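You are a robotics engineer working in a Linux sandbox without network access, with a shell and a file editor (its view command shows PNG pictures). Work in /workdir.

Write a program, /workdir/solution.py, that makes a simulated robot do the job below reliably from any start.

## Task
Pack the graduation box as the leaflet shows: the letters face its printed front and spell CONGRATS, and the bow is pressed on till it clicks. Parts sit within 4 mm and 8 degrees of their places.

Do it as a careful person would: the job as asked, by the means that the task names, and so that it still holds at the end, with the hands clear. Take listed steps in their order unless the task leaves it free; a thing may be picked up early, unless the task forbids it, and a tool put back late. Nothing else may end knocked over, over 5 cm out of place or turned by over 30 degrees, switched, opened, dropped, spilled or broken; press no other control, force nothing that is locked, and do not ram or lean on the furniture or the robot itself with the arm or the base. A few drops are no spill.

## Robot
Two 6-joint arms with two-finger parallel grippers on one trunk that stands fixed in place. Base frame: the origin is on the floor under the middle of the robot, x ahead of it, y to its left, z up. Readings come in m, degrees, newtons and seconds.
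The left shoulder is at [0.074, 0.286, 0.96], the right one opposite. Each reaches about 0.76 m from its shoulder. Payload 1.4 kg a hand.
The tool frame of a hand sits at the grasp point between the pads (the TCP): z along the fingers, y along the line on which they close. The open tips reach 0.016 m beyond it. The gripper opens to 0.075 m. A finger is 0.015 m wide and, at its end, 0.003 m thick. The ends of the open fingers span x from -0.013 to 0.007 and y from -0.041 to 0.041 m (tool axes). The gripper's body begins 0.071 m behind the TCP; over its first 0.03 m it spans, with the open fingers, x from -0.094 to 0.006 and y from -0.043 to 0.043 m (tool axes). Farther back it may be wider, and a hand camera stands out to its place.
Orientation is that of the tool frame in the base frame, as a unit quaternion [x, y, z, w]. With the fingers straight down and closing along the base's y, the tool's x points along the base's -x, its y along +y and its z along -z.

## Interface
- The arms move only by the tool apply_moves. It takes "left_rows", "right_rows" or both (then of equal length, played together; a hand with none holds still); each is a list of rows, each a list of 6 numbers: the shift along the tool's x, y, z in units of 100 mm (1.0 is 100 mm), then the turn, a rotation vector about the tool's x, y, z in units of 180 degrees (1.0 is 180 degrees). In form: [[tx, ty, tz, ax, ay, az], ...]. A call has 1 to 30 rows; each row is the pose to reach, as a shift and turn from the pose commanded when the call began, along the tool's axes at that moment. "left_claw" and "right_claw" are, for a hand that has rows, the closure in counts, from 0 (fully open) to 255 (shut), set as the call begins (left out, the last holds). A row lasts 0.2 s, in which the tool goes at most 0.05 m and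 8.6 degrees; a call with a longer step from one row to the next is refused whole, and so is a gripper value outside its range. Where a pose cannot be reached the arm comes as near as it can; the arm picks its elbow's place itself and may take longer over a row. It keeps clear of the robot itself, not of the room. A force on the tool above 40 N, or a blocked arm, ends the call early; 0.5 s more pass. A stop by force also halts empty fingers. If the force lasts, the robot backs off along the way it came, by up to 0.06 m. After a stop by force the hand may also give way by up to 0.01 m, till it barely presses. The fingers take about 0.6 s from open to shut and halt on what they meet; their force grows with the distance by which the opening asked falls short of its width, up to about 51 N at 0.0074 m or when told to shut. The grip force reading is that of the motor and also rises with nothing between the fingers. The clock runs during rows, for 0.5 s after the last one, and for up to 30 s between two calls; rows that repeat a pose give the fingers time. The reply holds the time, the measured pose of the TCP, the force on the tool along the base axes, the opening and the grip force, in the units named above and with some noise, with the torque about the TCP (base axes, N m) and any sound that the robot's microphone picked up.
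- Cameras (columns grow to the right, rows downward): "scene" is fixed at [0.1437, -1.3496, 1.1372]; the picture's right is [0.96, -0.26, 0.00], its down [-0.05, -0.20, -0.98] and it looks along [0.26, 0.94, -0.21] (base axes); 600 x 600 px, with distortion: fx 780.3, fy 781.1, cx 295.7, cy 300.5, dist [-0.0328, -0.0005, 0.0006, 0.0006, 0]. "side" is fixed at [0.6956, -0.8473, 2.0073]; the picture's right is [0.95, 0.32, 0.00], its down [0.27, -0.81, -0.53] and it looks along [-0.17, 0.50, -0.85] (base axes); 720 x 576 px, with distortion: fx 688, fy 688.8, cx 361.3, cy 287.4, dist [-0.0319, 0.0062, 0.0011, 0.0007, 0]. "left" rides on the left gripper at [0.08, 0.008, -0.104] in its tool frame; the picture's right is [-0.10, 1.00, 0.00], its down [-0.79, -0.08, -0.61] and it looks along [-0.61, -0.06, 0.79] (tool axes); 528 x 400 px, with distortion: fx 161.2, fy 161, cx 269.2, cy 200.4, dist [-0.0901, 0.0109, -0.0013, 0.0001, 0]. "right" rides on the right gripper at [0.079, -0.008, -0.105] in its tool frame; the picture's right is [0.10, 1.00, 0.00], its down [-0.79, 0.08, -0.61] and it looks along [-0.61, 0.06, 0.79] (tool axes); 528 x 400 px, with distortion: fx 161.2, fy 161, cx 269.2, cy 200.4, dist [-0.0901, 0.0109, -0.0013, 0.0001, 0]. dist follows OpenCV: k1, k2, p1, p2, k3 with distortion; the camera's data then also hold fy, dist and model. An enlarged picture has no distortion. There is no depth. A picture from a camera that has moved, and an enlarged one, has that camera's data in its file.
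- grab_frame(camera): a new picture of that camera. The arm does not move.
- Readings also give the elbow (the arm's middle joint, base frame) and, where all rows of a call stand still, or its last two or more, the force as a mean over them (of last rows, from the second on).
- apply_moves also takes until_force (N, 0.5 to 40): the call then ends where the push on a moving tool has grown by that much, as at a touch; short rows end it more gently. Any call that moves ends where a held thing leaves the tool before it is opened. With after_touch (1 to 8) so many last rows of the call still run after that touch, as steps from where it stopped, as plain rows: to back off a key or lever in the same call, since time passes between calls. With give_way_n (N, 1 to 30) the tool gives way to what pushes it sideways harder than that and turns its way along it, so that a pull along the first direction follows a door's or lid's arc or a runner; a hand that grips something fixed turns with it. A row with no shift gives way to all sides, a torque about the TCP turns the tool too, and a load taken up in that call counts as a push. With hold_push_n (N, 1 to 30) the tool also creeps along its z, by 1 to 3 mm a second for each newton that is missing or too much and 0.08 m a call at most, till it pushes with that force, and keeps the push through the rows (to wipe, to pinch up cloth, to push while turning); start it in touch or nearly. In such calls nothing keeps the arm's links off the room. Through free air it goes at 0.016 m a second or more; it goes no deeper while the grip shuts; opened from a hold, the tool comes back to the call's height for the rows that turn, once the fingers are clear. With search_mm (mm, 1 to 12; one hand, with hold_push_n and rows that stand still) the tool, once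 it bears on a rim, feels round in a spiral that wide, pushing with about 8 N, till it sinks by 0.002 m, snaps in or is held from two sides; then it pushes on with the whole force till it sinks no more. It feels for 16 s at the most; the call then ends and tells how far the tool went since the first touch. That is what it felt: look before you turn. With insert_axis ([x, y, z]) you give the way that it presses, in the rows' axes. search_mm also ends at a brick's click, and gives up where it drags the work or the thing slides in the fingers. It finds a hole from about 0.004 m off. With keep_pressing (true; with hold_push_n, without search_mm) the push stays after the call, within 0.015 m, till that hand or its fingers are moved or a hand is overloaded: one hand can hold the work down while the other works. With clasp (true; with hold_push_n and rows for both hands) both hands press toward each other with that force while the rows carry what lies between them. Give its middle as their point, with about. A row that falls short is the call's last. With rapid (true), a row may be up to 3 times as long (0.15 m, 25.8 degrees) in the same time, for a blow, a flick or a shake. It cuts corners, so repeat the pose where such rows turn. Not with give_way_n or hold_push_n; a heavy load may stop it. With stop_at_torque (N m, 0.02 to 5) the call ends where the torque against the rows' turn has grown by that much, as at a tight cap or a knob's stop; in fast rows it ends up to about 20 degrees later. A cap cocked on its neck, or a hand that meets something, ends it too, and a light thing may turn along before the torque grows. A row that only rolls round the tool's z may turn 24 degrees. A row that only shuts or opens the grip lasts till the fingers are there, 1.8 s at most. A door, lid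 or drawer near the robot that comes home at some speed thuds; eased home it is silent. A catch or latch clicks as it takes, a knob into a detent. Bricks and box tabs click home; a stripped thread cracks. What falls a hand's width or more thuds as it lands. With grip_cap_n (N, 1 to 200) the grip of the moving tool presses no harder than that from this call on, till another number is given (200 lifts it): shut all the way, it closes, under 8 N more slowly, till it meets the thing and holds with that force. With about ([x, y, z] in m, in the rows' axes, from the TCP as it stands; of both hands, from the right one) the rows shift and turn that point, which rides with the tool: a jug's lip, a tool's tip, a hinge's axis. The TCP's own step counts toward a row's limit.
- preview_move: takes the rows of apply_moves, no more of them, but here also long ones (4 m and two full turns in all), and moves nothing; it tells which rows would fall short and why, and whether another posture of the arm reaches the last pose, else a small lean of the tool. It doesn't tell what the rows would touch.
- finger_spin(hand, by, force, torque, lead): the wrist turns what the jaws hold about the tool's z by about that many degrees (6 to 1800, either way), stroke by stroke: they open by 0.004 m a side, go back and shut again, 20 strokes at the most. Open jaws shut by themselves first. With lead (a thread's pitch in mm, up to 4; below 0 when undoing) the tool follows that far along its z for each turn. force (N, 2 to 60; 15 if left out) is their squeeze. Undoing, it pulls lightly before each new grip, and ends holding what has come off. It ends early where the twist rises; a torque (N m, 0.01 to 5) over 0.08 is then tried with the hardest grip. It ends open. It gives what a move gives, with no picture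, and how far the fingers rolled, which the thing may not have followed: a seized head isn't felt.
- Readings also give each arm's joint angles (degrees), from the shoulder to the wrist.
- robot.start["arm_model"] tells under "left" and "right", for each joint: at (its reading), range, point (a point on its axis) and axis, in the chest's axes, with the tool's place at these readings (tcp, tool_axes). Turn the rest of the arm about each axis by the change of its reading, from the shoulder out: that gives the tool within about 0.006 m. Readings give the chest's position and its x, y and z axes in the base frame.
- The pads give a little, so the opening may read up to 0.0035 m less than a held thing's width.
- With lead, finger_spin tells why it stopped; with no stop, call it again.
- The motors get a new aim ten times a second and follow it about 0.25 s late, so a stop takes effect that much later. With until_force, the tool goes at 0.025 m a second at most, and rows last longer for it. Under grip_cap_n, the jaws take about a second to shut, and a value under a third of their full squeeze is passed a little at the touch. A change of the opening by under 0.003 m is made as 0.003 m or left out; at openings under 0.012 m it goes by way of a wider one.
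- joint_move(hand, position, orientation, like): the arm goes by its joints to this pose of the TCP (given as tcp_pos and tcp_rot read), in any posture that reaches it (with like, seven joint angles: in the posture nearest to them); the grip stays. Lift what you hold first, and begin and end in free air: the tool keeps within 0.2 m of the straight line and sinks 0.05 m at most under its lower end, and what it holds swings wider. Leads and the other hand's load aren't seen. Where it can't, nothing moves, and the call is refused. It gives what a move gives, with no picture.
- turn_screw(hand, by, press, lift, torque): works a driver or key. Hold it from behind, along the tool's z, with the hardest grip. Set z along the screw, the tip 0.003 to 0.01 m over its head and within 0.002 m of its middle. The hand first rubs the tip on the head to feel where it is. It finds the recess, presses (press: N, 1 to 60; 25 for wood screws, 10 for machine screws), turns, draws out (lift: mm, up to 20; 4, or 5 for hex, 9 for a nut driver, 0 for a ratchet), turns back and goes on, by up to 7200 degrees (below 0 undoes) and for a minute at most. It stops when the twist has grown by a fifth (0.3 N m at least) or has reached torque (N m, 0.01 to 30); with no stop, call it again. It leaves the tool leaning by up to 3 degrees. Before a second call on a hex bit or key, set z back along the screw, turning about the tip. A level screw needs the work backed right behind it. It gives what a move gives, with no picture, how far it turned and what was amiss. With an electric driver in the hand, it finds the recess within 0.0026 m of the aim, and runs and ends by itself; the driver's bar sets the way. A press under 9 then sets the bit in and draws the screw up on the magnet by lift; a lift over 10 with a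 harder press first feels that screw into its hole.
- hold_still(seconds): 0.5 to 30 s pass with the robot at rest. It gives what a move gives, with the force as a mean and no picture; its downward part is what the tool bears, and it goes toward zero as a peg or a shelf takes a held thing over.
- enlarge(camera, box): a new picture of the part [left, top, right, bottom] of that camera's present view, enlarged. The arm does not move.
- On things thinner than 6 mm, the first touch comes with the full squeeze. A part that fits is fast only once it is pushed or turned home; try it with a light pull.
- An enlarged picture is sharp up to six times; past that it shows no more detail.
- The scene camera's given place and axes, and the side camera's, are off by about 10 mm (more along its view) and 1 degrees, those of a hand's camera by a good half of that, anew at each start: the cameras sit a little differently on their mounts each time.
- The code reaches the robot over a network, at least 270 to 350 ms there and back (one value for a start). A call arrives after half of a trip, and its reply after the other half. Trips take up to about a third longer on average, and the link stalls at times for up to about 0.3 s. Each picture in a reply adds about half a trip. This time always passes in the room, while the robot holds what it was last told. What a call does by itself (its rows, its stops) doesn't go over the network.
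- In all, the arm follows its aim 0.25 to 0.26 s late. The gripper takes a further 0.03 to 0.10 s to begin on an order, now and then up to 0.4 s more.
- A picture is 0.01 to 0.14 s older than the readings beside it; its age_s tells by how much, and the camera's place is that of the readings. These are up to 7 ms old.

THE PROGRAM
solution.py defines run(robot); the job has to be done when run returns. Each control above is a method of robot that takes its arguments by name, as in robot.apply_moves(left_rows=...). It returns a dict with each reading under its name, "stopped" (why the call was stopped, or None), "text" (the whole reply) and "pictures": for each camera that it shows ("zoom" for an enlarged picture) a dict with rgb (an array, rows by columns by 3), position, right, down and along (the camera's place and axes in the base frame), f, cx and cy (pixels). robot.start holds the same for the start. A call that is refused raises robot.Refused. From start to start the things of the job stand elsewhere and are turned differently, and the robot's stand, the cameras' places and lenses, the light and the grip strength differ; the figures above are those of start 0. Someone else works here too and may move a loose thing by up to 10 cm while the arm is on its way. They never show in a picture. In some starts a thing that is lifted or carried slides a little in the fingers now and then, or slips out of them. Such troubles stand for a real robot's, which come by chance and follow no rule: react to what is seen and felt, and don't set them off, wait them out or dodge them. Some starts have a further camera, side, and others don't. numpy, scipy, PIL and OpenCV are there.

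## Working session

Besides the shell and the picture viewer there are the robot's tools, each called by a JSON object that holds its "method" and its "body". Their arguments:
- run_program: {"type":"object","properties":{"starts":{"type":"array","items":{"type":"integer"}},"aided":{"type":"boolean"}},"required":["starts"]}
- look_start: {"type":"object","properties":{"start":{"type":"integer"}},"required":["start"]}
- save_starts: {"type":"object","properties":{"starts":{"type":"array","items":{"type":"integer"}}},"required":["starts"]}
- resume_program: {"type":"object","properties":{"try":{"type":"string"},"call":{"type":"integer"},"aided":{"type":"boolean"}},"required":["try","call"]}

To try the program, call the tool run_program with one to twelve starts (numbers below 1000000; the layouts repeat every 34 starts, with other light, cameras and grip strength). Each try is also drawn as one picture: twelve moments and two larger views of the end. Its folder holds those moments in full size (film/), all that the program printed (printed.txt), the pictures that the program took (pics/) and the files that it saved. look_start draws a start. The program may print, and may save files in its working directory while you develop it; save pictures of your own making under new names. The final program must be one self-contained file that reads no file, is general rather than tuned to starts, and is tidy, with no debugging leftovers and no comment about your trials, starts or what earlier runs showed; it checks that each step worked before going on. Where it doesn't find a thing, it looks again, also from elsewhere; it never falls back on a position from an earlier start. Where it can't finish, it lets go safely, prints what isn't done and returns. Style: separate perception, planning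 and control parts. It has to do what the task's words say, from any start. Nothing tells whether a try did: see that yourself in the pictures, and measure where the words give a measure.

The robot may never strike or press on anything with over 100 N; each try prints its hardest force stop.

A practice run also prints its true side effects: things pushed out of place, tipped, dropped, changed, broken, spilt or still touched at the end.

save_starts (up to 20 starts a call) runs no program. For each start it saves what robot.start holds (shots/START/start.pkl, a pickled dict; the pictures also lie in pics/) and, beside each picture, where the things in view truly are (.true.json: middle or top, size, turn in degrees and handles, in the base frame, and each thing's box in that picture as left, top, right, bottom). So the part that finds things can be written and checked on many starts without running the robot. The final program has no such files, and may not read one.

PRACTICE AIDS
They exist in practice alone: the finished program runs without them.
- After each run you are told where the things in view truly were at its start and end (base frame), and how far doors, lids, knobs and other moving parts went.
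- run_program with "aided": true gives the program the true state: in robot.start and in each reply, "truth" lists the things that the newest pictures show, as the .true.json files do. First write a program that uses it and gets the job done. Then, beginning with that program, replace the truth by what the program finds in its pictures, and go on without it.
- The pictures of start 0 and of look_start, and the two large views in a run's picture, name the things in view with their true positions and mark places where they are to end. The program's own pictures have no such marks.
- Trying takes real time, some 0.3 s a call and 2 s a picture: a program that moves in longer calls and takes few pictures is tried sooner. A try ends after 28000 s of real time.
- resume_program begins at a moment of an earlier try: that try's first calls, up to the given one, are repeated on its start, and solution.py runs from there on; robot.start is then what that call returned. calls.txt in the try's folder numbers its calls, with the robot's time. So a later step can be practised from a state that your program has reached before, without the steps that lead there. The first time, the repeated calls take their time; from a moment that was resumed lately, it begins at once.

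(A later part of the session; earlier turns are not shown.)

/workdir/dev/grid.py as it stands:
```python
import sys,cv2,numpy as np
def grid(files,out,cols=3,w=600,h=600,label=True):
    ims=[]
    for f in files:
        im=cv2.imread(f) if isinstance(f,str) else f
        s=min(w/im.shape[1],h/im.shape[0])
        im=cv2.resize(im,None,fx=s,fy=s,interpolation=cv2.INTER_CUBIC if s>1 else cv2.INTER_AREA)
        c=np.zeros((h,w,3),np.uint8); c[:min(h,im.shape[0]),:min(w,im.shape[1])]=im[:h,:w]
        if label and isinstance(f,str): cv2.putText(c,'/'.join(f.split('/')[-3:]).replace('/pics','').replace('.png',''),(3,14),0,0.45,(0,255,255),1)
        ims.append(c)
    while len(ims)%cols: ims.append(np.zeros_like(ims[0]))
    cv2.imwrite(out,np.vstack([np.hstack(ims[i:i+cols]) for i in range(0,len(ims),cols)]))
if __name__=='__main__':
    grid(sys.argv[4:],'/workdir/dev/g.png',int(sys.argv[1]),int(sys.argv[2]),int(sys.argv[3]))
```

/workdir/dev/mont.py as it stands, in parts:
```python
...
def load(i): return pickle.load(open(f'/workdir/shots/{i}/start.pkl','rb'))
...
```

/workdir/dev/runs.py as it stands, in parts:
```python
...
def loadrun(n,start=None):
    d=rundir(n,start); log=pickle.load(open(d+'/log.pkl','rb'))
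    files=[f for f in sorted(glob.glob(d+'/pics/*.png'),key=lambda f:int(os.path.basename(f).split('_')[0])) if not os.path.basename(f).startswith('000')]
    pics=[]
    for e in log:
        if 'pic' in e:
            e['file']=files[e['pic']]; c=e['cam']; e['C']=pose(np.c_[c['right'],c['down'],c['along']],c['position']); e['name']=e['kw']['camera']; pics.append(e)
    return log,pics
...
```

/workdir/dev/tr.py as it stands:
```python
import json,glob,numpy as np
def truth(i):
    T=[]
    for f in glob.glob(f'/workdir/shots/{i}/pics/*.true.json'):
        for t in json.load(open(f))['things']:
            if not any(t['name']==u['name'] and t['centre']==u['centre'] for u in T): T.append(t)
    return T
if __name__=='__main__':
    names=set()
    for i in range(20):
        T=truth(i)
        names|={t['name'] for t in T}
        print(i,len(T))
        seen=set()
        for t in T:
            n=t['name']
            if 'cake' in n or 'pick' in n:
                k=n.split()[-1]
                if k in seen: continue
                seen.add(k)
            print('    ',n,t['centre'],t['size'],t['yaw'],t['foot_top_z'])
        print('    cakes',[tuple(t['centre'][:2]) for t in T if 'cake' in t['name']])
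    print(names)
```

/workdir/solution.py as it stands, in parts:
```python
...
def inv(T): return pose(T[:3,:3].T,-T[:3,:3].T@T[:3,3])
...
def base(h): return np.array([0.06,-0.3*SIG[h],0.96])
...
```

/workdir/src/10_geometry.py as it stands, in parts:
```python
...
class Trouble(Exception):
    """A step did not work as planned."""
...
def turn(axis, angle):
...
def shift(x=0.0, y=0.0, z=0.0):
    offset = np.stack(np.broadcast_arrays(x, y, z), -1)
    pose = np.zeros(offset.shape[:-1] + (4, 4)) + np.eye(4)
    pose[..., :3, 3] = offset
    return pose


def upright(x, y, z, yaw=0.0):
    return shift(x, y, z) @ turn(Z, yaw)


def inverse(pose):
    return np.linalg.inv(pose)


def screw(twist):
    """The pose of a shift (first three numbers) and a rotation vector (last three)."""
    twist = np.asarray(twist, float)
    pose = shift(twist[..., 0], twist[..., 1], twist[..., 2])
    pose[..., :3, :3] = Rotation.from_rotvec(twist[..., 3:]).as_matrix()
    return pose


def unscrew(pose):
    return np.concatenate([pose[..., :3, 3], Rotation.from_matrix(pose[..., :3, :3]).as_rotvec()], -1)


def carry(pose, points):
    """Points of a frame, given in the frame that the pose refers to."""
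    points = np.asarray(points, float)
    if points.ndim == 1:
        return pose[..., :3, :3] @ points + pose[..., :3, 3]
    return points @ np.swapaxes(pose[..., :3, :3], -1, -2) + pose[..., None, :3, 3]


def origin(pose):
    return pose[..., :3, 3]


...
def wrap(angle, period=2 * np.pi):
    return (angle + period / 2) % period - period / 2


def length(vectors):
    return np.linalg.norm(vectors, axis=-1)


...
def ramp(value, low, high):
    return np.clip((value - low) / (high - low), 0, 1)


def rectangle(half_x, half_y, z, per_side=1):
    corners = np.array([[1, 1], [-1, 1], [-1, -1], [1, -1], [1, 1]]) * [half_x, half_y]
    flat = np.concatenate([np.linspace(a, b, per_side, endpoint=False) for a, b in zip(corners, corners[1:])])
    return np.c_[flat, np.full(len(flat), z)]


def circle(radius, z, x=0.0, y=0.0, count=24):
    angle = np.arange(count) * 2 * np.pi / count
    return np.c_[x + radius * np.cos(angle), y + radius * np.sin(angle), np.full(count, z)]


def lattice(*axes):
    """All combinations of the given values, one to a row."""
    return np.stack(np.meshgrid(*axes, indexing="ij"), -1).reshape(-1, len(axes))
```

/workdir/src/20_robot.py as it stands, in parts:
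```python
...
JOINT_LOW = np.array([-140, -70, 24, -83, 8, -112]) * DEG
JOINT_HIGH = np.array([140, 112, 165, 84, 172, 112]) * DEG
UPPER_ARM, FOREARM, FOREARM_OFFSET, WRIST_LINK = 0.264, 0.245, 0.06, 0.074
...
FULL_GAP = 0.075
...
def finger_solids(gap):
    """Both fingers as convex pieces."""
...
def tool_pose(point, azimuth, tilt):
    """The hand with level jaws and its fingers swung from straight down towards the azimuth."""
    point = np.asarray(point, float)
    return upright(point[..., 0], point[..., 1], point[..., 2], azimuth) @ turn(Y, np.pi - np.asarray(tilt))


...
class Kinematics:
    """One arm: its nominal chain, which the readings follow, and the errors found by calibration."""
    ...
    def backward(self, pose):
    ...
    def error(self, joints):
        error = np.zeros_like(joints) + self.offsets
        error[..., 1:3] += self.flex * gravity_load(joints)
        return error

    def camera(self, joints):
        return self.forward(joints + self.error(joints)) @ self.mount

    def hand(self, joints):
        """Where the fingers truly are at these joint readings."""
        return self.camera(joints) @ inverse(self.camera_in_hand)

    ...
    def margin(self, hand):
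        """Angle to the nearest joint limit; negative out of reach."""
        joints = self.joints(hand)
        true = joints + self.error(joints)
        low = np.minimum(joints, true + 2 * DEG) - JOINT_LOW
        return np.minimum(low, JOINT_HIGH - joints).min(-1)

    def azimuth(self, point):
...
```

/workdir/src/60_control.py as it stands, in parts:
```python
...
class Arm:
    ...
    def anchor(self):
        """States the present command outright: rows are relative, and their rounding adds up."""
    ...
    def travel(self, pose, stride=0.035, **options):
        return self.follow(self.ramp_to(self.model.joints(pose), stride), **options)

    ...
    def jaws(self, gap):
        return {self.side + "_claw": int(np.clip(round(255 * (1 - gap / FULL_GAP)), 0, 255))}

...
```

```bash
cd /workdir/src
python3 - <<'EOF'
s=open('20_robot.py').read()
s=s.replace('''        joints = self.joints(hand)
        true = joints + self.error(joints)
        low = np.minimum(joints, true + 2 * DEG) - JOINT_LOW
        return np.minimum(low, JOINT_HIGH - joints).min(-1)
''','''        joints = self.joints(hand)
        return np.minimum(joints - JOINT_LOW, JOINT_HIGH - joints).min(-1)
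''').replace("[140, 112, 165, 84, 172, 112]","[140, 112, 165, 85, 172, 112]")
open('20_robot.py','w').write(s)
EOF
cat > 30_vision.py <<'EOF'


# ======================================================================================
# Perception: pictures, edges and the fitting of known shapes
# ======================================================================================

def sample(image, pixels):
    """Interpolated values at an array of pixel positions."""
    flat = np.asarray(pixels, np.float32).reshape(-1, 2)
    grid = np.resize(flat, (len(flat) // 256 + 1, 256, 2)) if len(flat) else np.zeros((1, 1, 2), np.float32)
    values = cv2.remap(image, grid, None, cv2.INTER_LINEAR, borderMode=cv2.BORDER_REPLICATE)
    return values.reshape((-1,) + image.shape[2:])[:len(flat)].reshape(pixels.shape[:-1] + image.shape[2:])


def hull(pixels):
    """Indices of the convex outline, in the order that has the outside on the right."""
    return cv2.convexHull(np.asarray(pixels * 16, np.float32), clockwise=False, returnPoints=False).ravel()


def right_of(directions):
    return directions[..., ::-1] * [1, -1] / (length(directions)[..., None] + 1e-12)


def depth_in(polygon, points):
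    """How far inside a convex polygon the points lie."""
    normals = right_of(np.roll(polygon, -1, 0) - polygon)
    return np.min(np.sum(polygon * normals, 1) - points @ normals.T, -1)


class View:
    """An undistorted picture of a hand camera, with colours relative to the table's white."""

    def __init__(self, picture, white, joints, gap, model):
        self.rgb = cv2.GaussianBlur(np.asarray(picture["rgb"], np.float32), (0, 0), 0.7) / white
        self.focal, self.centre = picture["f"], np.array([picture["cx"], picture["cy"]])
        self.size = np.array(self.rgb.shape[1::-1])
        self.joints, self.gap = joints, gap
        self.pose, self.hand = model.camera(joints), model.hand(joints)
        self.colours = {}

    def project(self, points):
        local = (points - origin(self.pose)) @ self.pose[:3, :3]
        depth = np.maximum(local[..., 2], 0.005)
        return self.focal * local[..., :2] / depth[..., None] + self.centre, depth

    def colour(self, name):
        """For each pixel, how well it matches the named colour, from 0 to 1."""
        if name not in self.colours:
            self.colours[name] = COLOURS[name](self.rgb).astype(np.float32)
        return self.colours[name]

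    def contains(self, pixels):
        return np.all((pixels > 3) & (pixels < self.size - 4), -1)

    def mask(self, solids, grow):
        mask = np.zeros(self.rgb.shape[:2], np.uint8)
        for solid in solids:
            pixels = np.clip(self.project(solid)[0], -4000, 4000)
            cv2.fillConvexPoly(mask, np.round(pixels[hull(pixels)]).astype(np.int32), 1)
        return cv2.dilate(mask, np.ones((2 * grow + 1,) * 2, np.uint8))

    def shows(self, pixels):
        """Whether the pixels are in the picture and not taken up by the hand."""
        if "hand" not in self.colours:
            body = lattice([-0.1, 0.006], [-0.06, 0.06], [-0.042, -0.07])
            solids = [carry(self.hand, solid) for solid in finger_solids(self.gap) + [body]]
            self.colours["hand"] = self.mask(solids, 2 + int(self.focal / 150)).astype(np.float32)
        return self.contains(pixels) & (sample(self.colours["hand"], pixels) < 0.5)

    def hidden(self, points, solids):
        """Whether the points lie behind any of the solids."""
        pixels, depth = self.project(points)
        hidden = np.zeros(len(points), bool)
        for solid in solids:
            corners, distance = self.project(solid)
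            if distance.min() > 0.01:
                margin = 1.5 * MM * self.focal / distance.mean()
                hidden |= (depth > distance.mean()) & (depth_in(corners[hull(corners)], pixels) > -margin)
        return hidden


def silhouette(view, pose, solids, covers=(), spacing=4):
    """Points on the joint outline of convex solids, and the outward normals in the picture."""
    outlines = []
    for solid in list(solids) + list(covers):
        pixels, depth = view.project(carry(pose, solid))
        if (depth > 0.01).sum() > 2:
            order = np.flatnonzero(depth > 0.01)[hull(pixels[depth > 0.01])]
            outlines.append((solid[order], pixels[order], depth[order]))
    points, normals = [np.zeros((0, 3))], [np.zeros((0, 2))]
    for index, (corners, pixels, depth) in enumerate(outlines[:len(solids)]):
        sides = np.roll(pixels, -1, 0) - pixels
        ends = np.r_[0, np.cumsum(length(sides))]
        along = np.arange(spacing / 2, min(ends[-1], 20000), spacing)
        a = np.searchsorted(ends, along) - 1
        b = (a + 1) % len(corners)
        share = (along - ends[a]) / length(sides)[a]
        spots = pixels[a] + share[:, None] * sides[a]
        keep = view.contains(spots)
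        for other, outline in enumerate(outlines):
            if other != index:
                keep &= depth_in(outline[1], spots) < (0.0 if other > index else -0.05)
        share = share * depth[a] / (share * depth[a] + (1 - share) * depth[b])
        points.append((corners[a] + share[:, None] * (corners[b] - corners[a]))[keep])
        normals.append(right_of(sides[a])[keep])
    return np.concatenate(points), np.concatenate(normals)


def picture_normals(view, pose, points, tangents, outward):
    """Normals in the picture of curves in space, on the side to which the outward vectors point."""
    pixels = view.project(carry(pose, points))[0]
    normals = right_of(view.project(carry(pose, points + 0.1 * MM * tangents))[0] - pixels)
    side = np.sum((view.project(carry(pose, points + 0.1 * MM * outward))[0] - pixels) * normals, 1)
    return normals * np.where(side < 0, -1, 1)[:, None]


def find_edges(view, colour, pixels, normals, reach):
    """Along each normal, the place within reach (pixels) where the colour ends, and if there is one."""
    steps = np.arange(-np.ceil(reach) - 3, np.ceil(reach) + 4)
    profile = sample(view.colour(colour), pixels[:, None] + steps[:, None] * normals[:, None])
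    fall = (profile[:, :-6] + profile[:, 1:-5] + profile[:, 2:-4]
            - profile[:, 4:-2] - profile[:, 5:-1] - profile[:, 6:]) / 3
    best = np.argmax(fall - 0.25 * (steps[3:-3] / reach) ** 2, 1)
    offset = steps[3:-3][best]
    steps = np.arange(-3.5, 3.6, 0.5)
    colours = sample(view.rgb, pixels[:, None] + (offset[:, None] + steps)[..., None] * normals[:, None])
    contrast = colours[:, :3].mean(1) - colours[:, -3:].mean(1)
    slope = np.maximum(-np.diff(np.einsum("ntc,nc->nt", colours, contrast), axis=1), 0)
    slope = np.maximum(slope - 0.4 * slope.max(1, keepdims=True), 0) + 1e-12
    offset = offset + slope @ (steps[:-1] + 0.25) / slope.sum(1)
    return pixels + offset[:, None] * normals, fall[np.arange(len(best)), best] > 0.35


@dataclass
class Fit:
    pose: np.ndarray
    information: np.ndarray
    support: float
    points: int


def visible_contour(view, shape, pose, blockers):
    for points, normals, colour in shape.contour(view, pose):
        world = carry(pose, points)
        pixels = view.project(world)[0]
        keep = view.contains(pixels) if shape.is_hand else view.shows(pixels) & ~view.hidden(world, blockers)
        if keep.any():
            yield points[keep], normals[keep], colour


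def fit_shape(views, shape, pose, spread, reaches, blockers=(), prior=None):
    """Moves the shape onto the edges of the pictures.

    The spread is how far it may differ from the prior, in its own axes. Each of the reaches is
    one round, in which edges are looked for that far from the shape's contour.
    """
    prior = pose if prior is None else prior
    stiffness = np.diag(1 / np.square(spread))
    for reach in reaches:
        matches, expected = [], 0
        for view in views:
            for points, normals, colour in visible_contour(view, shape, pose, blockers):
                pixels, depth = view.project(carry(pose, points))
                edges, found = find_edges(view, colour, pixels, normals, max(2.5, reach * view.focal / depth.mean()))
                matches.append((view, points[found], normals[found], edges[found]))
                expected += len(points)
        for _ in range(3):
            information, pull, close = np.zeros((6, 6)), stiffness @ unscrew(inverse(pose) @ prior), 0
            for view, points, normals, edges in matches:
                pixels, depth = view.project(carry(pose, points))
                zoom = view.focal / depth
                miss = np.sum((edges - pixels) * normals, 1)
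                slope = np.c_[normals, -np.sum(normals * (pixels - view.centre), 1) / view.focal] * zoom[:, None]
                slope = slope @ view.pose[:3, :3].T @ pose[:3, :3]
                slope = np.c_[slope, np.cross(points, slope)]
                noise = 0.35 + zoom * reach / 6
                weight = min(1, 40 / (len(points) + 1)) / (noise ** 2 + miss ** 2)
                information += slope.T @ (weight[:, None] * slope)
                pull += slope.T @ (weight * miss)
                close += np.sum(np.abs(miss) < 2 * noise)
            pose = pose @ screw(np.linalg.solve(information + stiffness, pull))
    return Fit(pose, information, close / max(expected, 1), expected)


PLAN_CELL = 3 * MM
PLAN_X, PLAN_Y = np.arange(0.1, 1.0, PLAN_CELL), np.arange(-0.8, 0.8, PLAN_CELL)


def plan_layers(views, colour, height):
    """The colour of each view laid on a level plane; not a number where the view shows nothing."""
    points = lattice(PLAN_X, PLAN_Y, [height])
    layers = []
    for view in views:
        pixels = view.project(points)[0]
        ray = points - origin(view.pose)
        seen = view.shows(pixels) & (length(ray[:, :2]) < -1.9 * ray[:, 2])
        layers.append(np.where(seen, sample(view.colour(colour), pixels), np.nan))
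    return np.reshape(layers, (len(views), len(PLAN_X), len(PLAN_Y)))


def plan_map(views, colour, height):
    """Where the views agree that the colour is at this height."""
    layers = np.sort(plan_layers(views, colour, height), 0)
    count = np.isfinite(layers).sum(0)
    lowest = np.take_along_axis(layers, (count // 4)[None], 0)[0]
    return np.nan_to_num(lowest).astype(np.float32)


def plan_peaks(plan, pattern, radius, yaws, count, spacing):
    """The best places of a pattern, which is +1 where the colour is and -1 where it is not.

    Returns (score, x, y, yaw) for each.
    """
    cells = np.arange(-int(radius / PLAN_CELL), int(radius / PLAN_CELL) + 1) * PLAN_CELL
    x, y = np.meshgrid(cells, cells, indexing="ij")
    scores = []
    for yaw in yaws:
        inside, outside = pattern(x * np.cos(yaw) + y * np.sin(yaw), y * np.cos(yaw) - x * np.sin(yaw))
        kernel = (inside / inside.sum() - outside / outside.sum()).astype(np.float32)
        scores.append(cv2.filter2D(plan, -1, kernel, borderType=cv2.BORDER_CONSTANT))
    score, which = np.max(scores, 0), np.argmax(scores, 0)
    peaks = []
    for _ in range(count):
        i, j = np.unravel_index(np.argmax(score), score.shape)
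        peaks.append((float(score[i, j]), PLAN_X[i], PLAN_Y[j], yaws[which[i, j]]))
        score[np.hypot(PLAN_X[:, None] - PLAN_X[i], PLAN_Y - PLAN_Y[j]) < spacing] = -1
    return peaks


class Eye:
    """The camera on one hand."""

    WIDE = (100, 20, 440, 277)
    FINGERS = (180, 150, 360, 286)

    def __init__(self, robot, arm):
        self.robot, self.arm = robot, arm
        first = robot.start["pictures"][arm.side]
        self.lens = first["f"], np.array([first["cx"], first["cy"]]), first["dist"]
        self.size = np.array(first["rgb"].shape[1::-1])
        self.mount = inverse(arm.reading) @ self.stated_pose(first)
        arm.model.mount = arm.model.camera_in_hand = self.mount
        self.white = None

    @staticmethod
    def stated_pose(picture):
        pose = shift(*picture["position"])
        pose[:3, :3] = Rotation.from_matrix(np.c_[picture["right"], picture["down"], picture["along"]]).as_matrix()
        return pose

    def look(self, box=WIDE):
        picture = self.robot.enlarge(camera=self.arm.side, box=[int(edge) for edge in box])["pictures"]["zoom"]
        if self.white is None:
            pixels = np.asarray(picture["rgb"], np.float32).reshape(-1, 3)
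            bright = pixels[pixels.min(1) > np.percentile(pixels.min(1), 55)]
            self.white = np.median(bright, 0)
        joints = self.arm.model.backward(self.stated_pose(picture) @ inverse(self.mount))
        return View(picture, self.white, joints, self.arm.gap, self.arm.model)

    def look_at(self, points):
        """A picture that is filled by the points."""
        focal, centre, distortion = self.lens
        local = carry(inverse(self.arm.model.camera(self.arm.joints)), points)
        rays = np.clip(local[:, :2] / np.maximum(local[:, 2:], 0.01), -1.5, 1.5)
        radius = np.sum(rays ** 2, 1, keepdims=True)
        pixels = centre + focal * rays * (1 + distortion[0] * radius + distortion[1] * radius ** 2)
        low, high = pixels.min(0), pixels.max(0)
        half = self.size / 2 * np.clip(np.max((high - low) / self.size), 1 / 6, 0.68)
        middle = np.clip((low + high) / 2, half, self.size - half)
        return self.look(np.r_[middle - half, middle + half])
EOF
cat > 25_shapes.py <<'EOF'


# ======================================================================================
# The parts. Sizes are those of the full-size kit; all of them follow one measured scale.
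# ======================================================================================

def total(rgb):
    return rgb.sum(-1) + 0.05


def saturation(rgb):
    return (rgb.max(-1) - rgb.min(-1)) / total(rgb)


COLOURS = {
    "navy": lambda c: ramp((c[..., 2] - c[..., 0]) / total(c), 0.06, 0.16),
    "gold": lambda c: ramp((np.minimum(c[..., 0], 1.3 * c[..., 1]) - c[..., 2]) / total(c), 0.1, 0.25),
    "finger": lambda c: ramp(total(c) / 3, 0.65, 0.45) * ramp(saturation(c), 0.2, 0.1),
}


class Shape:
    """A part whose outline shows as the end of one colour."""

    colour = None
    is_hand = False

    def __init__(self, scale=1.0):
        self.unit = scale * MM
        self.solids = [solid * self.unit for solid in self.build()]

    def build(self):
        return []

    def contour(self, view, pose):
        return [(*silhouette(view, pose, self.solids), self.colour)]


class Fingers(Shape):
    is_hand = True

    def contour(self, view, pose):
        points, normals = silhouette(view, pose, finger_solids(view.gap))
        tips = points[:, 2] > -0.04
        return [(points[tips], normals[tips], "finger")]


class Box(Shape):
    colour = "navy"

    def build(self):
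        return [np.r_[rectangle(139, 79.3, 0, 6), rectangle(139, 79.3, 3.7, 6)],
                np.r_[rectangle(133.1, 73.5, 3.7, 6), rectangle(133.1, 73.5, 19.6, 6), rectangle(131.1, 71.5, 23.6, 6)]]

    def pattern(self, x, y):
        edge = np.maximum(np.abs(x) / self.unit - 133, np.abs(y) / self.unit - 73)
        return (edge > -14) & (edge < -2), (edge > 14) & (edge < 26)
EOF
cat > 40_calibration.py <<'EOF'


# ======================================================================================
# Perception: calibration of both arms on the box
# ======================================================================================

def calibrate_fingers(model, views):
    """Finds the camera's true place on the hand from the outline of the fingers."""
    for view in views:
        view.pose = model.camera_in_hand
    reaches = np.array([14, 10, 7, 5, 3, 2, 1, 1]) * MM
    fit = fit_shape(views, Fingers(), np.eye(4), [8 * MM] * 3 + [0.5 * DEG] * 3, reaches)
    if fit.support > 0.5:
        model.camera_in_hand = inverse(fit.pose) @ model.camera_in_hand
    return fit.support > 0.5


class Calibration:
    """Joint errors, camera mounts, table height and the kit's scale, from many views of the box."""

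    SPREAD = np.r_[[3 * DEG] * 6, [0.1 * DEG] * 2, [6 * MM] * 3, [0.7 * DEG] * 3]
    SLACK = np.r_[[0.8 * MM] * 3, [0.15 * DEG] * 3]

    def __init__(self, models, table):
        self.models = models
        self.mounts = {side: model.mount for side, model in models.items()}
        self.sights = []
        self.first_table = table
        self.values = np.r_[0, 0, table, 0, 0.97, np.zeros(14 * len(models))]

    @property
    def box(self):
        return upright(*self.values[:4])

    @property
    def scale(self):
        return self.values[4]

    def sight(self, side, view):
        """Looks for the box in one more view and refines everything. Returns whether it was found."""
        shape, table = Box(self.scale), self.values[2]
        plan = plan_map([view], "navy", table + 12 * MM)
        score, x, y, yaw = plan_peaks(plan, shape.pattern, 0.19, np.arange(0, 180, 5) * DEG, 1, 0)[0]
        if self.sights:
            yaw = self.values[3] + wrap(yaw - self.values[3], np.pi)
        reaches = np.array([30, 20, 14, 9, 5, 3, 2, 1]) * MM
        fit = fit_shape([view], shape, upright(x, y, table, yaw), [0.03] * 3 + [5 * DEG] * 3, reaches)
        if score < 0.4 or fit.support < 0.6:
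            return False
        if not self.sights:
            self.values[[0, 1, 3]] = x, y, yaw
        lever = inverse(fit.pose) @ view.hand
        slack = unscrew(lever @ screw(np.diag(self.SLACK)) @ inverse(lever))
        covariance = np.linalg.inv(fit.information + np.eye(6)) + slack.T @ slack
        seen = inverse(view.pose) @ fit.pose
        seen[:3, 3] /= self.scale
        self.sights.append((side, view.joints, seen, np.linalg.cholesky(np.linalg.inv(covariance)).T))
        self.values = least_squares(self.misses, self.values, loss="soft_l1", f_scale=2, x_scale=0.01, max_nfev=15).x
        self.misses(self.values)
        return True

    def misses(self, values):
        misses = [[(values[2] - self.first_table) / 0.05, (values[4] - 0.97) / 0.05]]
        for (side, model), errors in zip(self.models.items(), values[5:].reshape(-1, 14)):
            model.offsets, model.flex, model.mount = errors[:6], errors[6:8], self.mounts[side] @ screw(errors[8:])
            misses.append(errors / self.SPREAD)
            sights = [sight[1:] for sight in self.sights if sight[0] == side]
            if sights:
                joints, seen, weights = map(np.array, zip(*sights))
                expected = inverse(model.camera(joints)) @ upright(*values[:4])
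                expected[:, :3, 3] /= values[4]
                misses.append(np.einsum("nij,nj->ni", weights, unscrew(inverse(seen) @ expected)).ravel())
        return np.concatenate(misses)
EOF
cat > 50_planning.py <<'EOF'


# ======================================================================================
# Planning
# ======================================================================================

def viewing_poses(model, target, table, count):
    """Poses that look at the target from as different joint angles as possible, in a short tour."""
    distance, tilt, swing, roll = lattice([0.24, 0.3, 0.36], np.arange(0, 50, 10) * DEG,
                                          np.arange(-45, 46, 15) * DEG, np.array([-25, 0, 25]) * DEG).T
    poses = tool_pose(np.zeros(3), model.azimuth(target) + swing, tilt) @ turn(Z, roll)
    aim = origin(model.camera_in_hand) + distance[:, None] * [-0.17, 0, 0.985]
    poses[:, :3, 3] = target - np.einsum("nij,nj->ni", poses[:, :3, :3], aim)
    cameras = origin(poses @ model.camera_in_hand)
    good = (model.margin(poses) > 3 * DEG) & (origin(poses)[:, 2] > table + 0.15) & (cameras[:, 2] > table + 0.18)
    good &= (origin(poses)[:, 0] < target[0] + 0.02) & (length(origin(poses)[:, :2] - model.base[:2]) > 0.27)
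    poses = poses[good]
    joints = model.joints(poses) * [2, 1, 1, 1, 1, 0.5]
    chosen = [np.argmin(length(joints - joints.mean(0)))]
    while len(chosen) < count:
        chosen.append(np.argmax(length(joints[:, None] - joints[chosen]).min(1)))
    tour = [chosen.pop(0)]
    while chosen:
        tour.append(chosen.pop(np.argmin(length(joints[chosen] - joints[tour[-1]]))))
    return poses[tour]


def radial_pose(model, outward, radius, height, tilt):
    """A pose in the arm's own plane; the angle counts from straight ahead towards the arm's side."""
    azimuth = -model.sign * outward * DEG
    point = model.base + [radius * np.cos(azimuth), radius * np.sin(azimuth), height]
    return tool_pose(point, azimuth, tilt * DEG)


PARKING = (35, 0.3, 0.03, 5)
FIRST_LOOKS = [(-32, 0.36, 0.06, 14), (-10, 0.36, 0.06, 14), (-50, 0.36, 0.06, 14)]
SURVEY = [(-35, 0.45, 0.1, 27), (-30, 0.3, 0.04, 2), (-5, 0.46, 0.06, 20), (20, 0.44, 0.1, 27), (25, 0.3, 0.04, 2)]
EOF
cat > 70_job.py <<'EOF'


# ======================================================================================
# The job
# ======================================================================================

class Job:
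    def __init__(self, robot):
        self.arms = {side: Arm(robot, side) for side in ("left", "right")}
        self.eyes = {side: Eye(robot, arm) for side, arm in self.arms.items()}

    def park(self, arm):
        arm.travel(radial_pose(arm.model, *PARKING), **arm.jaws(FULL_GAP))

    def calibrate(self):
        for arm in self.arms.values():
            self.park(arm)
        calibration = Calibration({side: arm.model for side, arm in self.arms.items()}, self.arms["left"].model.base[2] - 0.22)
        self.views = []
        for side, arm in self.arms.items():
            eye = self.eyes[side]
            for look in FIRST_LOOKS:
                arm.travel(radial_pose(arm.model, *look))
                if calibration.sight(side, eye.look()):
                    break
            else:
                raise Trouble("the box was not found")
            target, fingers = origin(calibration.box), []
            for index, pose in enumerate(viewing_poses(arm.model, target, target[2], 9)):
                arm.travel(pose, **arm.jaws((FULL_GAP, 0.03, 0.05)[index % 3]))
                view = eye.look_at(carry(calibration.box, rectangle(0.18, 0.12, 0)))
                print(side, calibration.sight(side, view))
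                if index % 2:
                    fingers.append(eye.look(Eye.FINGERS))
            print('fingers', calibrate_fingers(arm.model, fingers))
            arm.anchor()
            for look in SURVEY:
                arm.travel(radial_pose(arm.model, *look), **arm.jaws(FULL_GAP))
                self.views.append(eye.look())
            self.park(arm)
        self.calibration = calibration
EOF
cat > /workdir/dev/wrap.py <<'EOF'


# ---------------- development wrapper ----------------
import pickle as _pk, time as _time, copy as _copy
class Spy:
    def __init__(s, robot):
        s._r = robot; s.start = robot.start; s.Refused = robot.Refused; s.n = 0; s.log = []
    def __getattr__(s, name):
        if name.startswith('__'): raise AttributeError(name)
        def call(**kw):
            s.n += 1
            r = getattr(s._r, name)(**kw)
            e = {k: v for k, v in r.items() if k != 'pictures'}
            if r.get('pictures'): e['cam'] = {k: v for k, v in r['pictures']['zoom'].items() if k != 'rgb'}
            s.log.append((s.n, name, kw, e))
            if r.get('stopped'): print('  [%d] STOPPED %s' % (s.n, r['stopped']))
            return r
        return call
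class _P(_pk.Pickler):
    def persistent_id(s, o): return 'robot' if isinstance(o, Spy) else None
    def reducer_override(s, o):
        if isinstance(o, type) and o.__name__ in globals() and globals()[o.__name__] is o and o.__module__ == Spy.__module__:
            return eval, ("__import__('builtins')._G['%s']" % o.__name__,)
        if isinstance(o, View):
            d = dict(o.__dict__); d['rgb'] = None; d['colours'] = {}
            return object.__new__, (View,), d
        return NotImplemented
import builtins as _b; _b._G = globals()
def dump(o, name):
    with open(name, 'wb') as f: _P(f).dump(o)
def undump(name, robot=None):
    u = type('U', (_pk.Unpickler,), dict(persistent_load=lambda s, p: robot))(open(name, 'rb')); return u.load()
VIEWS = []
_look = Eye.look
def _look2(self, box=Eye.WIDE):
    v = _look(self, box); v.call = self.robot.n; v.side = self.arm.side; v.white = self.white
    c = _copy.copy(v); c.rgb = None; c.colours = {}; VIEWS.append(c); return v
Eye.look = _look2
MOVES = []
_follow = Arm.follow
def _follow2(self, path, free=True, **o):
    q0 = self.joints; r = _follow(self, path, free, **o)
    MOVES.append(dict(call=self.robot.n, side=self.side, q0=q0, goal=np.array(path[-1]), q=self.joints, cmd=self.command, free=free, stopped=r)); return r
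Arm.follow = _follow2
def finish(spy):
    dump(dict(views=VIEWS, moves=MOVES, log=spy.log), 'log.pkl')
EOF
cat > /workdir/dev/x1.py <<'EOF'
def run(robot):
    spy = Spy(robot); t0 = _time.process_time()
    try:
        job = Job(spy); job.calibrate(); c = job.calibration
        m = c.misses(c.values); print('box', np.round(c.values[:5], 4), 'rms', np.round(np.sqrt(np.mean(m**2)), 2), 'max', np.round(abs(m).max(), 1), 'cpu', round(_time.process_time() - t0))
        dump(job, 'job.pkl')
    finally: finish(spy)
EOF
cat > /workdir/build.sh <<'EOF'
#!/bin/bash
# build.sh [experiment]: with an experiment file the development wrapper is added
cd /workdir
if [ -n "$1" ]; then cat src/[0-8]*.py dev/wrap.py dev/$1.py > solution.py; else cat src/*.py > solution.py; fi
python3 -m py_compile solution.py
EOF
chmod +x /workdir/build.sh; /workdir/build.sh x1; cd /workdir; python3 - <<'EOF'
import solution as S, numpy as np
k=S.Kinematics('left',[0,0,.96]); k.camera_in_hand=k.mount=S.shift(.08,0,-.104)
print([round(k.margin(S.radial_pose(k,*l))/S.DEG,1) for l in [S.PARKING]+S.FIRST_LOOKS+S.SURVEY])
for t in ([.42,.1,.74],[.64,-.1,.74],[.42,-.1,.74]):
    P=S.viewing_poses(k,np.array(t),.74,9); print(np.round(np.c_[k.joints(P)/S.DEG,S.origin(P)*1e3]).astype(int))
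p=np.array([[0,0],[1,0],[1,1],[0,1.]]); print(S.depth_in(p[S.hull(p)],np.array([[.5,.4],[2,0]])))
EOF
```

```text
[np.float64(10.5), np.float64(11.0), np.float64(11.0), np.float64(11.0), np.float64(11.2), np.float64(4.9), np.float64(6.6), np.float64(13.0), np.float64(4.9)]
[[ 29  14 100  46  90   0 387 119 930]
 [ 46  17  99  48 116  34 353  68 919]
 [ 60  -2 118  52 129  97 275  67 943]
 [ 46  -7 136  16 110   1 317 113 904]
 [ 12  -7 136  16  70  -1 355 180 904]
 [ -2  -2 118  52  51 -97 372 240 943]
 [ 21  10  93  65  74 -76 393 165 981]
 [ 37  45  53  82  90 -47 423  71 932]
 [ 28  23  74  76  97  68 392 100 990]]
[[ 35  53  51  36  90   0 557 -43 905]
 [ 25  44  58  40  74   6 550  18 943]
 [ 31  38  68  35  78 -40 538   8 943]
 [ 24  47  52  48  66 -58 569  30 943]
 [ 23  57  33  58  64 -35 577  32 944]
 [ 44  44  58  40 106  -6 498 -58 943]
 [ 38  38  68  35 102  40 503 -43 943]
 [ 45  47  52  48 114  58 493 -80 943]
 [ 47  57  33  58 116  35 494 -88 944]]
[[ 48  26  88  36  90   0 373 -47 920]
 [ 54   2 118  22 103  41 300 -13 943]
 [ 42   2 118  22  77 -41 346  28 943]
 [ 27  21  92  48  54 -85 420  48 943]
 [ 38  40  66  56  66 -51 424 -29 920]
 [ 44  57  30  79  75 -48 422 -62 930]
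 [ 53  48  49  65  97  -6 379 -88 929]
 [ 54  43  45  79 105  74 351 -88 981]
 [ 69  21  92  48 126  85 273 -84 943]]
[ 0.4 -1. ]
```

{"method": "run_program", "body": {"starts": [12,5]}}

```text
start 12: the program ran to its end; ended at 152 s after 75 calls; force stops 0; side effects: none; picture: runs/016_start12/film.png
truly, at the start (base frame, m): graduation gift box middle [0.423, -0.09, 0.752], turned -93.0 degrees; card insert middle [0.598, -0.406, 0.757], turned -8.0 degrees; chocolate bite cake middle [0.313, 0.147, 0.76], turned -104.0 degrees; lemon bite cake middle [0.283, 0.466, 0.76], turned 104.0 degrees; red velvet bite cake middle [0.226, -0.186, 0.76], turned 102.0 degrees; lemon bite cake middle [0.288, 0.065, 0.76], turned 174.0 degrees; lemon bite cake middle [0.242, 0.283, 0.76], turned 19.0 degrees; red velvet bite cake middle [0.276, 0.354, 0.76], turned -10.0 degrees; lemon bite cake middle [0.559, -0.056, 0.76], turned 84.0 degrees; chocolate bite cake middle [0.386, 0.393, 0.76], turned 8.0 degrees; red letter pick middle [0.266, -0.42, 0.772], turned -118.0 degrees; orange letter pick middle [0.289, -0.491, 0.772], turned -118.0 degrees; yellow letter pick middle [0.314, -0.329, 0.772], turned -118.0 degrees; green letter pick middle [0.338, -0.4, 0.772], turned -118.0 degrees; teal letter pick middle [0.242, -0.466, 0.772], turned -118.0 degrees; blue letter pick middle [0.362, -0.354, 0.772], turned -118.0 degrees
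truly, at the end (base frame, m): graduation gift box middle [0.423, -0.09, 0.752], turned -93.0 degrees; card insert middle [0.598, -0.406, 0.757], turned -8.0 degrees; chocolate bite cake middle [0.313, 0.147, 0.76], turned -104.0 degrees; lemon bite cake middle [0.283, 0.466, 0.76], turned 104.0 degrees; red velvet bite cake middle [0.226, -0.186, 0.76], turned 102.0 degrees; lemon bite cake middle [0.288, 0.065, 0.76], turned 174.0 degrees; lemon bite cake middle [0.242, 0.283, 0.76], turned 19.0 degrees; red velvet bite cake middle [0.276, 0.354, 0.76], turned -10.0 degrees; lemon bite cake middle [0.559, -0.056, 0.76], turned 84.0 degrees; chocolate bite cake middle [0.386, 0.393, 0.76], turned 8.0 degrees; red letter pick middle [0.266, -0.42, 0.772], turned -118.0 degrees; orange letter pick middle [0.289, -0.491, 0.772], turned -118.0 degrees; yellow letter pick middle [0.314, -0.329, 0.772], turned -118.0 degrees; green letter pick middle [0.338, -0.4, 0.772], turned -118.0 degrees; teal letter pick middle [0.242, -0.466, 0.772], turned -118.0 degrees; blue letter pick middle [0.362, -0.354, 0.772], turned -118.0 degrees
left True
left True
left True
left True
left True
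left True
left True
left True
left True
fingers True
right True
right True
right True
right True
right True
right True
right True
right True
right True
fingers True
box [ 0.4249 -0.0989  0.739   1.4903  0.9952] rms 0.91 max 3.6 cpu 9

start 5: the program ran to its end; ended at 146 s after 75 calls; force stops 0; side effects: none; picture: runs/016_start5/film.png
truly, at the start (base frame, m): graduation gift box middle [0.631, 0.033, 0.746], turned -80.0 degrees; card insert middle [0.727, -0.306, 0.751], turned 148.0 degrees; chocolate bite cake middle [0.518, 0.574, 0.754], turned 174.0 degrees; lemon bite cake middle [0.535, 0.501, 0.754], turned -172.0 degrees; red velvet bite cake middle [0.456, 0.189, 0.754], turned -104.0 degrees; lemon bite cake middle [0.572, 0.288, 0.754], turned 79.0 degrees; lemon bite cake middle [0.477, 0.371, 0.754], turned 154.0 degrees; red velvet bite cake middle [0.642, 0.275, 0.754], turned -83.0 degrees; lemon bite cake middle [0.483, 0.274, 0.754], turned -76.0 degrees; chocolate bite cake middle [0.74, 0.236, 0.754], turned -148.0 degrees; red letter pick middle [0.476, -0.249, 0.766], turned -95.0 degrees; orange letter pick middle [0.525, -0.305, 0.766], turned -95.0 degrees; yellow letter pick middle [0.485, -0.149, 0.766], turned -95.0 degrees; green letter pick middle [0.533, -0.203, 0.766], turned -95.0 degrees; teal letter pick middle [0.471, -0.3, 0.766], turned -95.0 degrees; blue letter pick middle [0.537, -0.152, 0.766], turned -95.0 degrees
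truly, at the end (base frame, m): graduation gift box middle [0.631, 0.033, 0.746], turned -80.0 degrees; card insert middle [0.727, -0.306, 0.751], turned 148.0 degrees; chocolate bite cake middle [0.518, 0.574, 0.754], turned 174.0 degrees; lemon bite cake middle [0.535, 0.501, 0.754], turned -172.0 degrees; red velvet bite cake middle [0.456, 0.189, 0.754], turned -104.0 degrees; lemon bite cake middle [0.572, 0.288, 0.754], turned 79.0 degrees; lemon bite cake middle [0.477, 0.371, 0.754], turned 154.0 degrees; red velvet bite cake middle [0.642, 0.275, 0.754], turned -83.0 degrees; lemon bite cake middle [0.483, 0.274, 0.754], turned -76.0 degrees; chocolate bite cake middle [0.74, 0.236, 0.754], turned -148.0 degrees; red letter pick middle [0.476, -0.249, 0.766], turned -95.0 degrees; orange letter pick middle [0.525, -0.305, 0.766], turned -95.0 degrees; yellow letter pick middle [0.485, -0.149, 0.766], turned -95.0 degrees; green letter pick middle [0.533, -0.203, 0.766], turned -95.0 degrees; teal letter pick middle [0.471, -0.3, 0.766], turned -95.0 degrees; blue letter pick middle [0.537, -0.152, 0.766], turned -95.0 degrees
left True
left True
left True
left True
left True
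left True
left True
left True
left True
fingers True
right True
right True
right True
right True
right True
right True
right True
right True
right True
fingers True
box [0.628  0.0232 0.7367 1.7246 0.9849] rms 3.76 max 33.3 cpu 9
```

```bash
cd /workdir; cat > dev/off.py <<'EOF'
# offline helpers: loads the current sources and a run's views
import glob,os,sys,numpy as np,cv2,copy,time
exec(''.join(open(f).read() for f in sorted(glob.glob('/workdir/src/[0-8]*.py')))+open('/workdir/dev/wrap.py').read())
sys.path.insert(0,'/workdir/dev')
from grid import grid
from tr import truth
np.set_printoptions(precision=3,suppress=True,linewidth=170)
def rundir(n,st): return '/workdir/runs/%03d_start%d'%(n,st)
class Run:
    def __init__(s,n,st):
        s.d=rundir(n,st); s.st=st; L=undump(s.d+'/log.pkl'); s.views={v.call:v for v in L['views']}; s.moves=L['moves']; s.log=L['log']; s.notes=L.get('notes')
        s.files=sorted([f for f in glob.glob(s.d+'/pics/*_zoom.png')],key=lambda f:int(os.path.basename(f).split('_')[0]))
        s.files=dict(zip(sorted(s.views),s.files[-len(s.views):]))
        s.job=undump(s.d+'/job.pkl') if os.path.exists(s.d+'/job.pkl') else None
    def view(s,call,recal=False):
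        v=copy.copy(s.views[call]); v.raw=cv2.imread(s.files[call])
        v.rgb=cv2.GaussianBlur(v.raw[...,::-1].astype(np.float32),(0,0),0.7)/v.white; v.colours={}
        if recal: m=s.job.arms[v.side].model; v.pose,v.hand=m.camera(v.joints),m.hand(v.joints)
        return v
def overlay(v,items,up=1.2,label=None):
    im=cv2.resize(v.raw,None,fx=up,fy=up,interpolation=cv2.INTER_CUBIC)
    for it in items:
        shape,pose=it[:2]; col=it[2] if len(it)>2 else (0,0,255)
        for p,n,c in (visible_contour(v,shape,pose,()) if hasattr(shape,'contour') else [(shape,0,0)]):
            for q in v.project(carry(pose,p))[0]:
                if abs(q).max()<3000: cv2.circle(im,tuple(np.round((q+0.5)*up*4-2).astype(int)),3,col,-1,cv2.LINE_AA,2)
    cv2.putText(im,label or '%d %s'%(v.call,v.side),(3,14),0,0.5,(0,255,255),1)
    return im
def show(ims,cols=3,w=634,h=479): grid(ims,'/workdir/dev/g.png',cols,w,h)
EOF
cat > dev/t1.py <<'EOF'
from off import *
for st in (12,5):
    R=Run(16,st); c=R.job.calibration; m=c.misses(c.values)
    print([t['size'] for t in truth(st) if 'box' in t['name']],[t['foot_top_z'] for t in truth(st) if 'box' in t['name']])
    print(np.round(abs(m[16:76].reshape(-1,6)).max(1),1),np.round(abs(m[90:].reshape(-1,6)).max(1),1))
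    for s,a in R.job.arms.items(): print(s,a.model.offsets/DEG,a.model.flex/DEG,unscrew(inverse(c.mounts[s])@a.model.mount)/([MM]*3+[DEG]*3),unscrew(a.model.mount@inverse(a.model.camera_in_hand))/([MM]*3+[DEG]*3))
    for s in ('left','right'):
        E=np.array([(k['q']-k['goal'])/DEG for k in R.moves if k['side']==s]); print(s,E.mean(0),E.std(0))
ims=[overlay(R.view(k,True),[(Box(c.scale),c.box)]) for k in sorted(R.views)[:14]]
show([ims[i] for i in (0,1,2,4,5,7,8,10,11,13)],4,475,360)
EOF
cd dev; python3 t1.py
```

```text
[[0.278, 0.159, 0.024]] [[0.74, 0.764]]
[3.6 1.3 1.6 1.5 1.  1.7 2.3 1.2 1.5 0.9] [1.6 2.4 1.1 1.2 2.  0.8 1.4 2.  1.5 2.5]
left [ 0.255  0.148  0.022 -2.12  -2.07  -0.119] [0.026 0.047] [ 7.023 -2.659  7.207  0.078  0.665  0.255] [ 2.424  0.116 -0.842  0.079  0.284 -0.068]
right [-2.318 -0.218  0.725  0.628 -1.39   1.331] [ 0.012 -0.006] [ 1.514 -1.63  -5.829 -0.711  0.274  0.253] [ 3.268 -0.328 -0.217 -0.098 -0.043  0.33 ]
left [-0.047  0.031 -0.095  0.011 -0.008  0.046] [0.129 0.242 0.446 0.332 0.23  0.258]
right [-0.006 -0.003 -0.073 -0.019 -0.013  0.034] [0.143 0.226 0.412 0.389 0.405 0.258]
[[0.274, 0.157, 0.023]] [[0.734, 0.758]]
[ 1.6  2.6  3.1  1.5  1.5  0.8  0.9  1.7  1.6 33.3] [1.6 2.2 2.2 1.1 1.7 1.9 1.  0.8 1.7 0.6]
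left [ 0.232  0.103 -0.722  0.515 -1.963  0.669] [-0.002  0.049] [ 3.626  2.961  3.166 -0.857  0.291  0.052] [ 3.396  1.816 -2.748 -0.157 -0.155  0.798]
right [ 0.216 -2.093  0.838  1.308  3.041  1.405] [0.088 0.035] [ 1.186 -2.889 12.981 -0.098  0.073  0.105] [4.764 0.008 0.505 0.162 0.141 0.284]
left [ 0.013 -0.135  0.193 -0.105  0.027 -0.028] [0.132 0.356 0.662 0.511 0.188 0.315]
right [ 0.006  0.026 -0.096 -0.002  0.042 -0.004] [0.132 0.278 0.525 0.478 0.311 0.176]
```

View /workdir/dev/g.png

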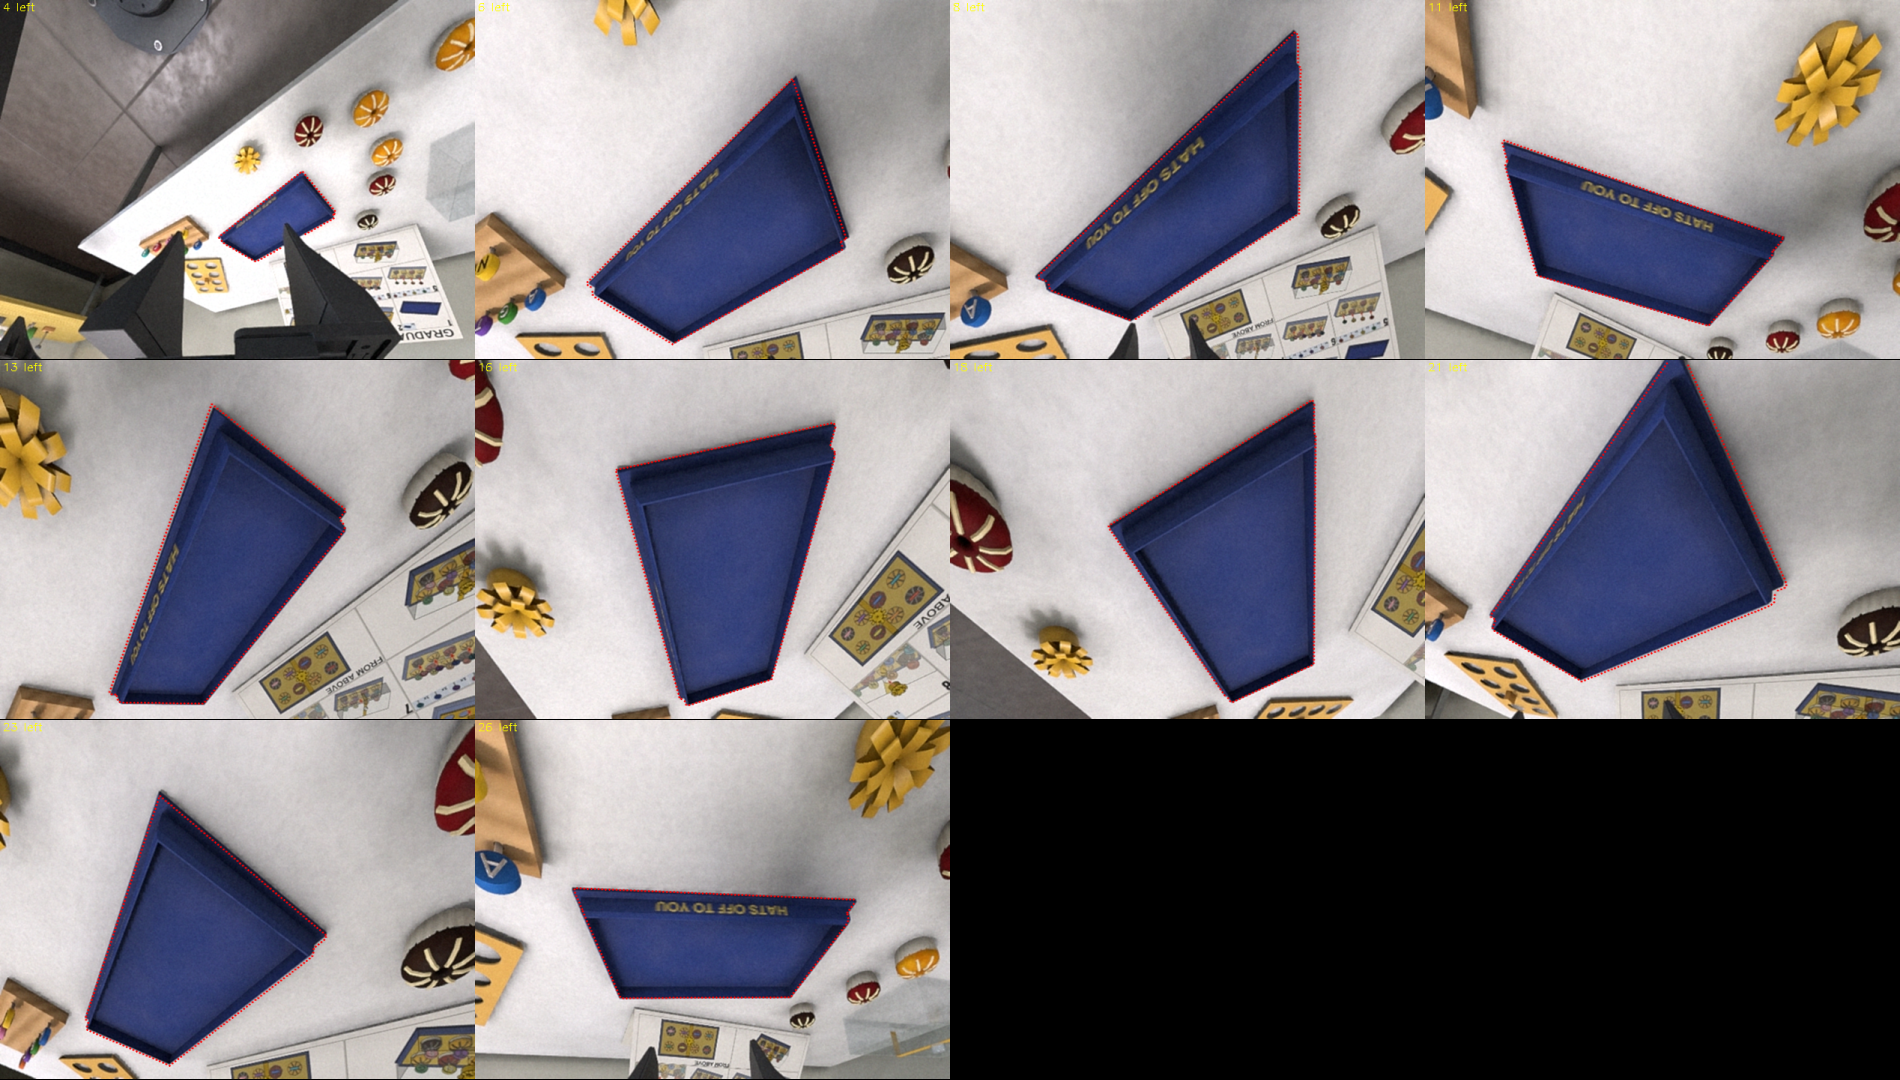

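```bash
cd /workdir/dev; cat > t2.py <<'EOF'
from off import *
R=Run(16,5)
ims=[overlay(R.view(v.call,True),[]) for v in R.job.views]
R=Run(16,12)
ims+=[overlay(R.view(v.call,True),[]) for v in R.job.views]
show(ims,5,380,288)
EOF
python3 t2.py
```

```text
(no output)
```

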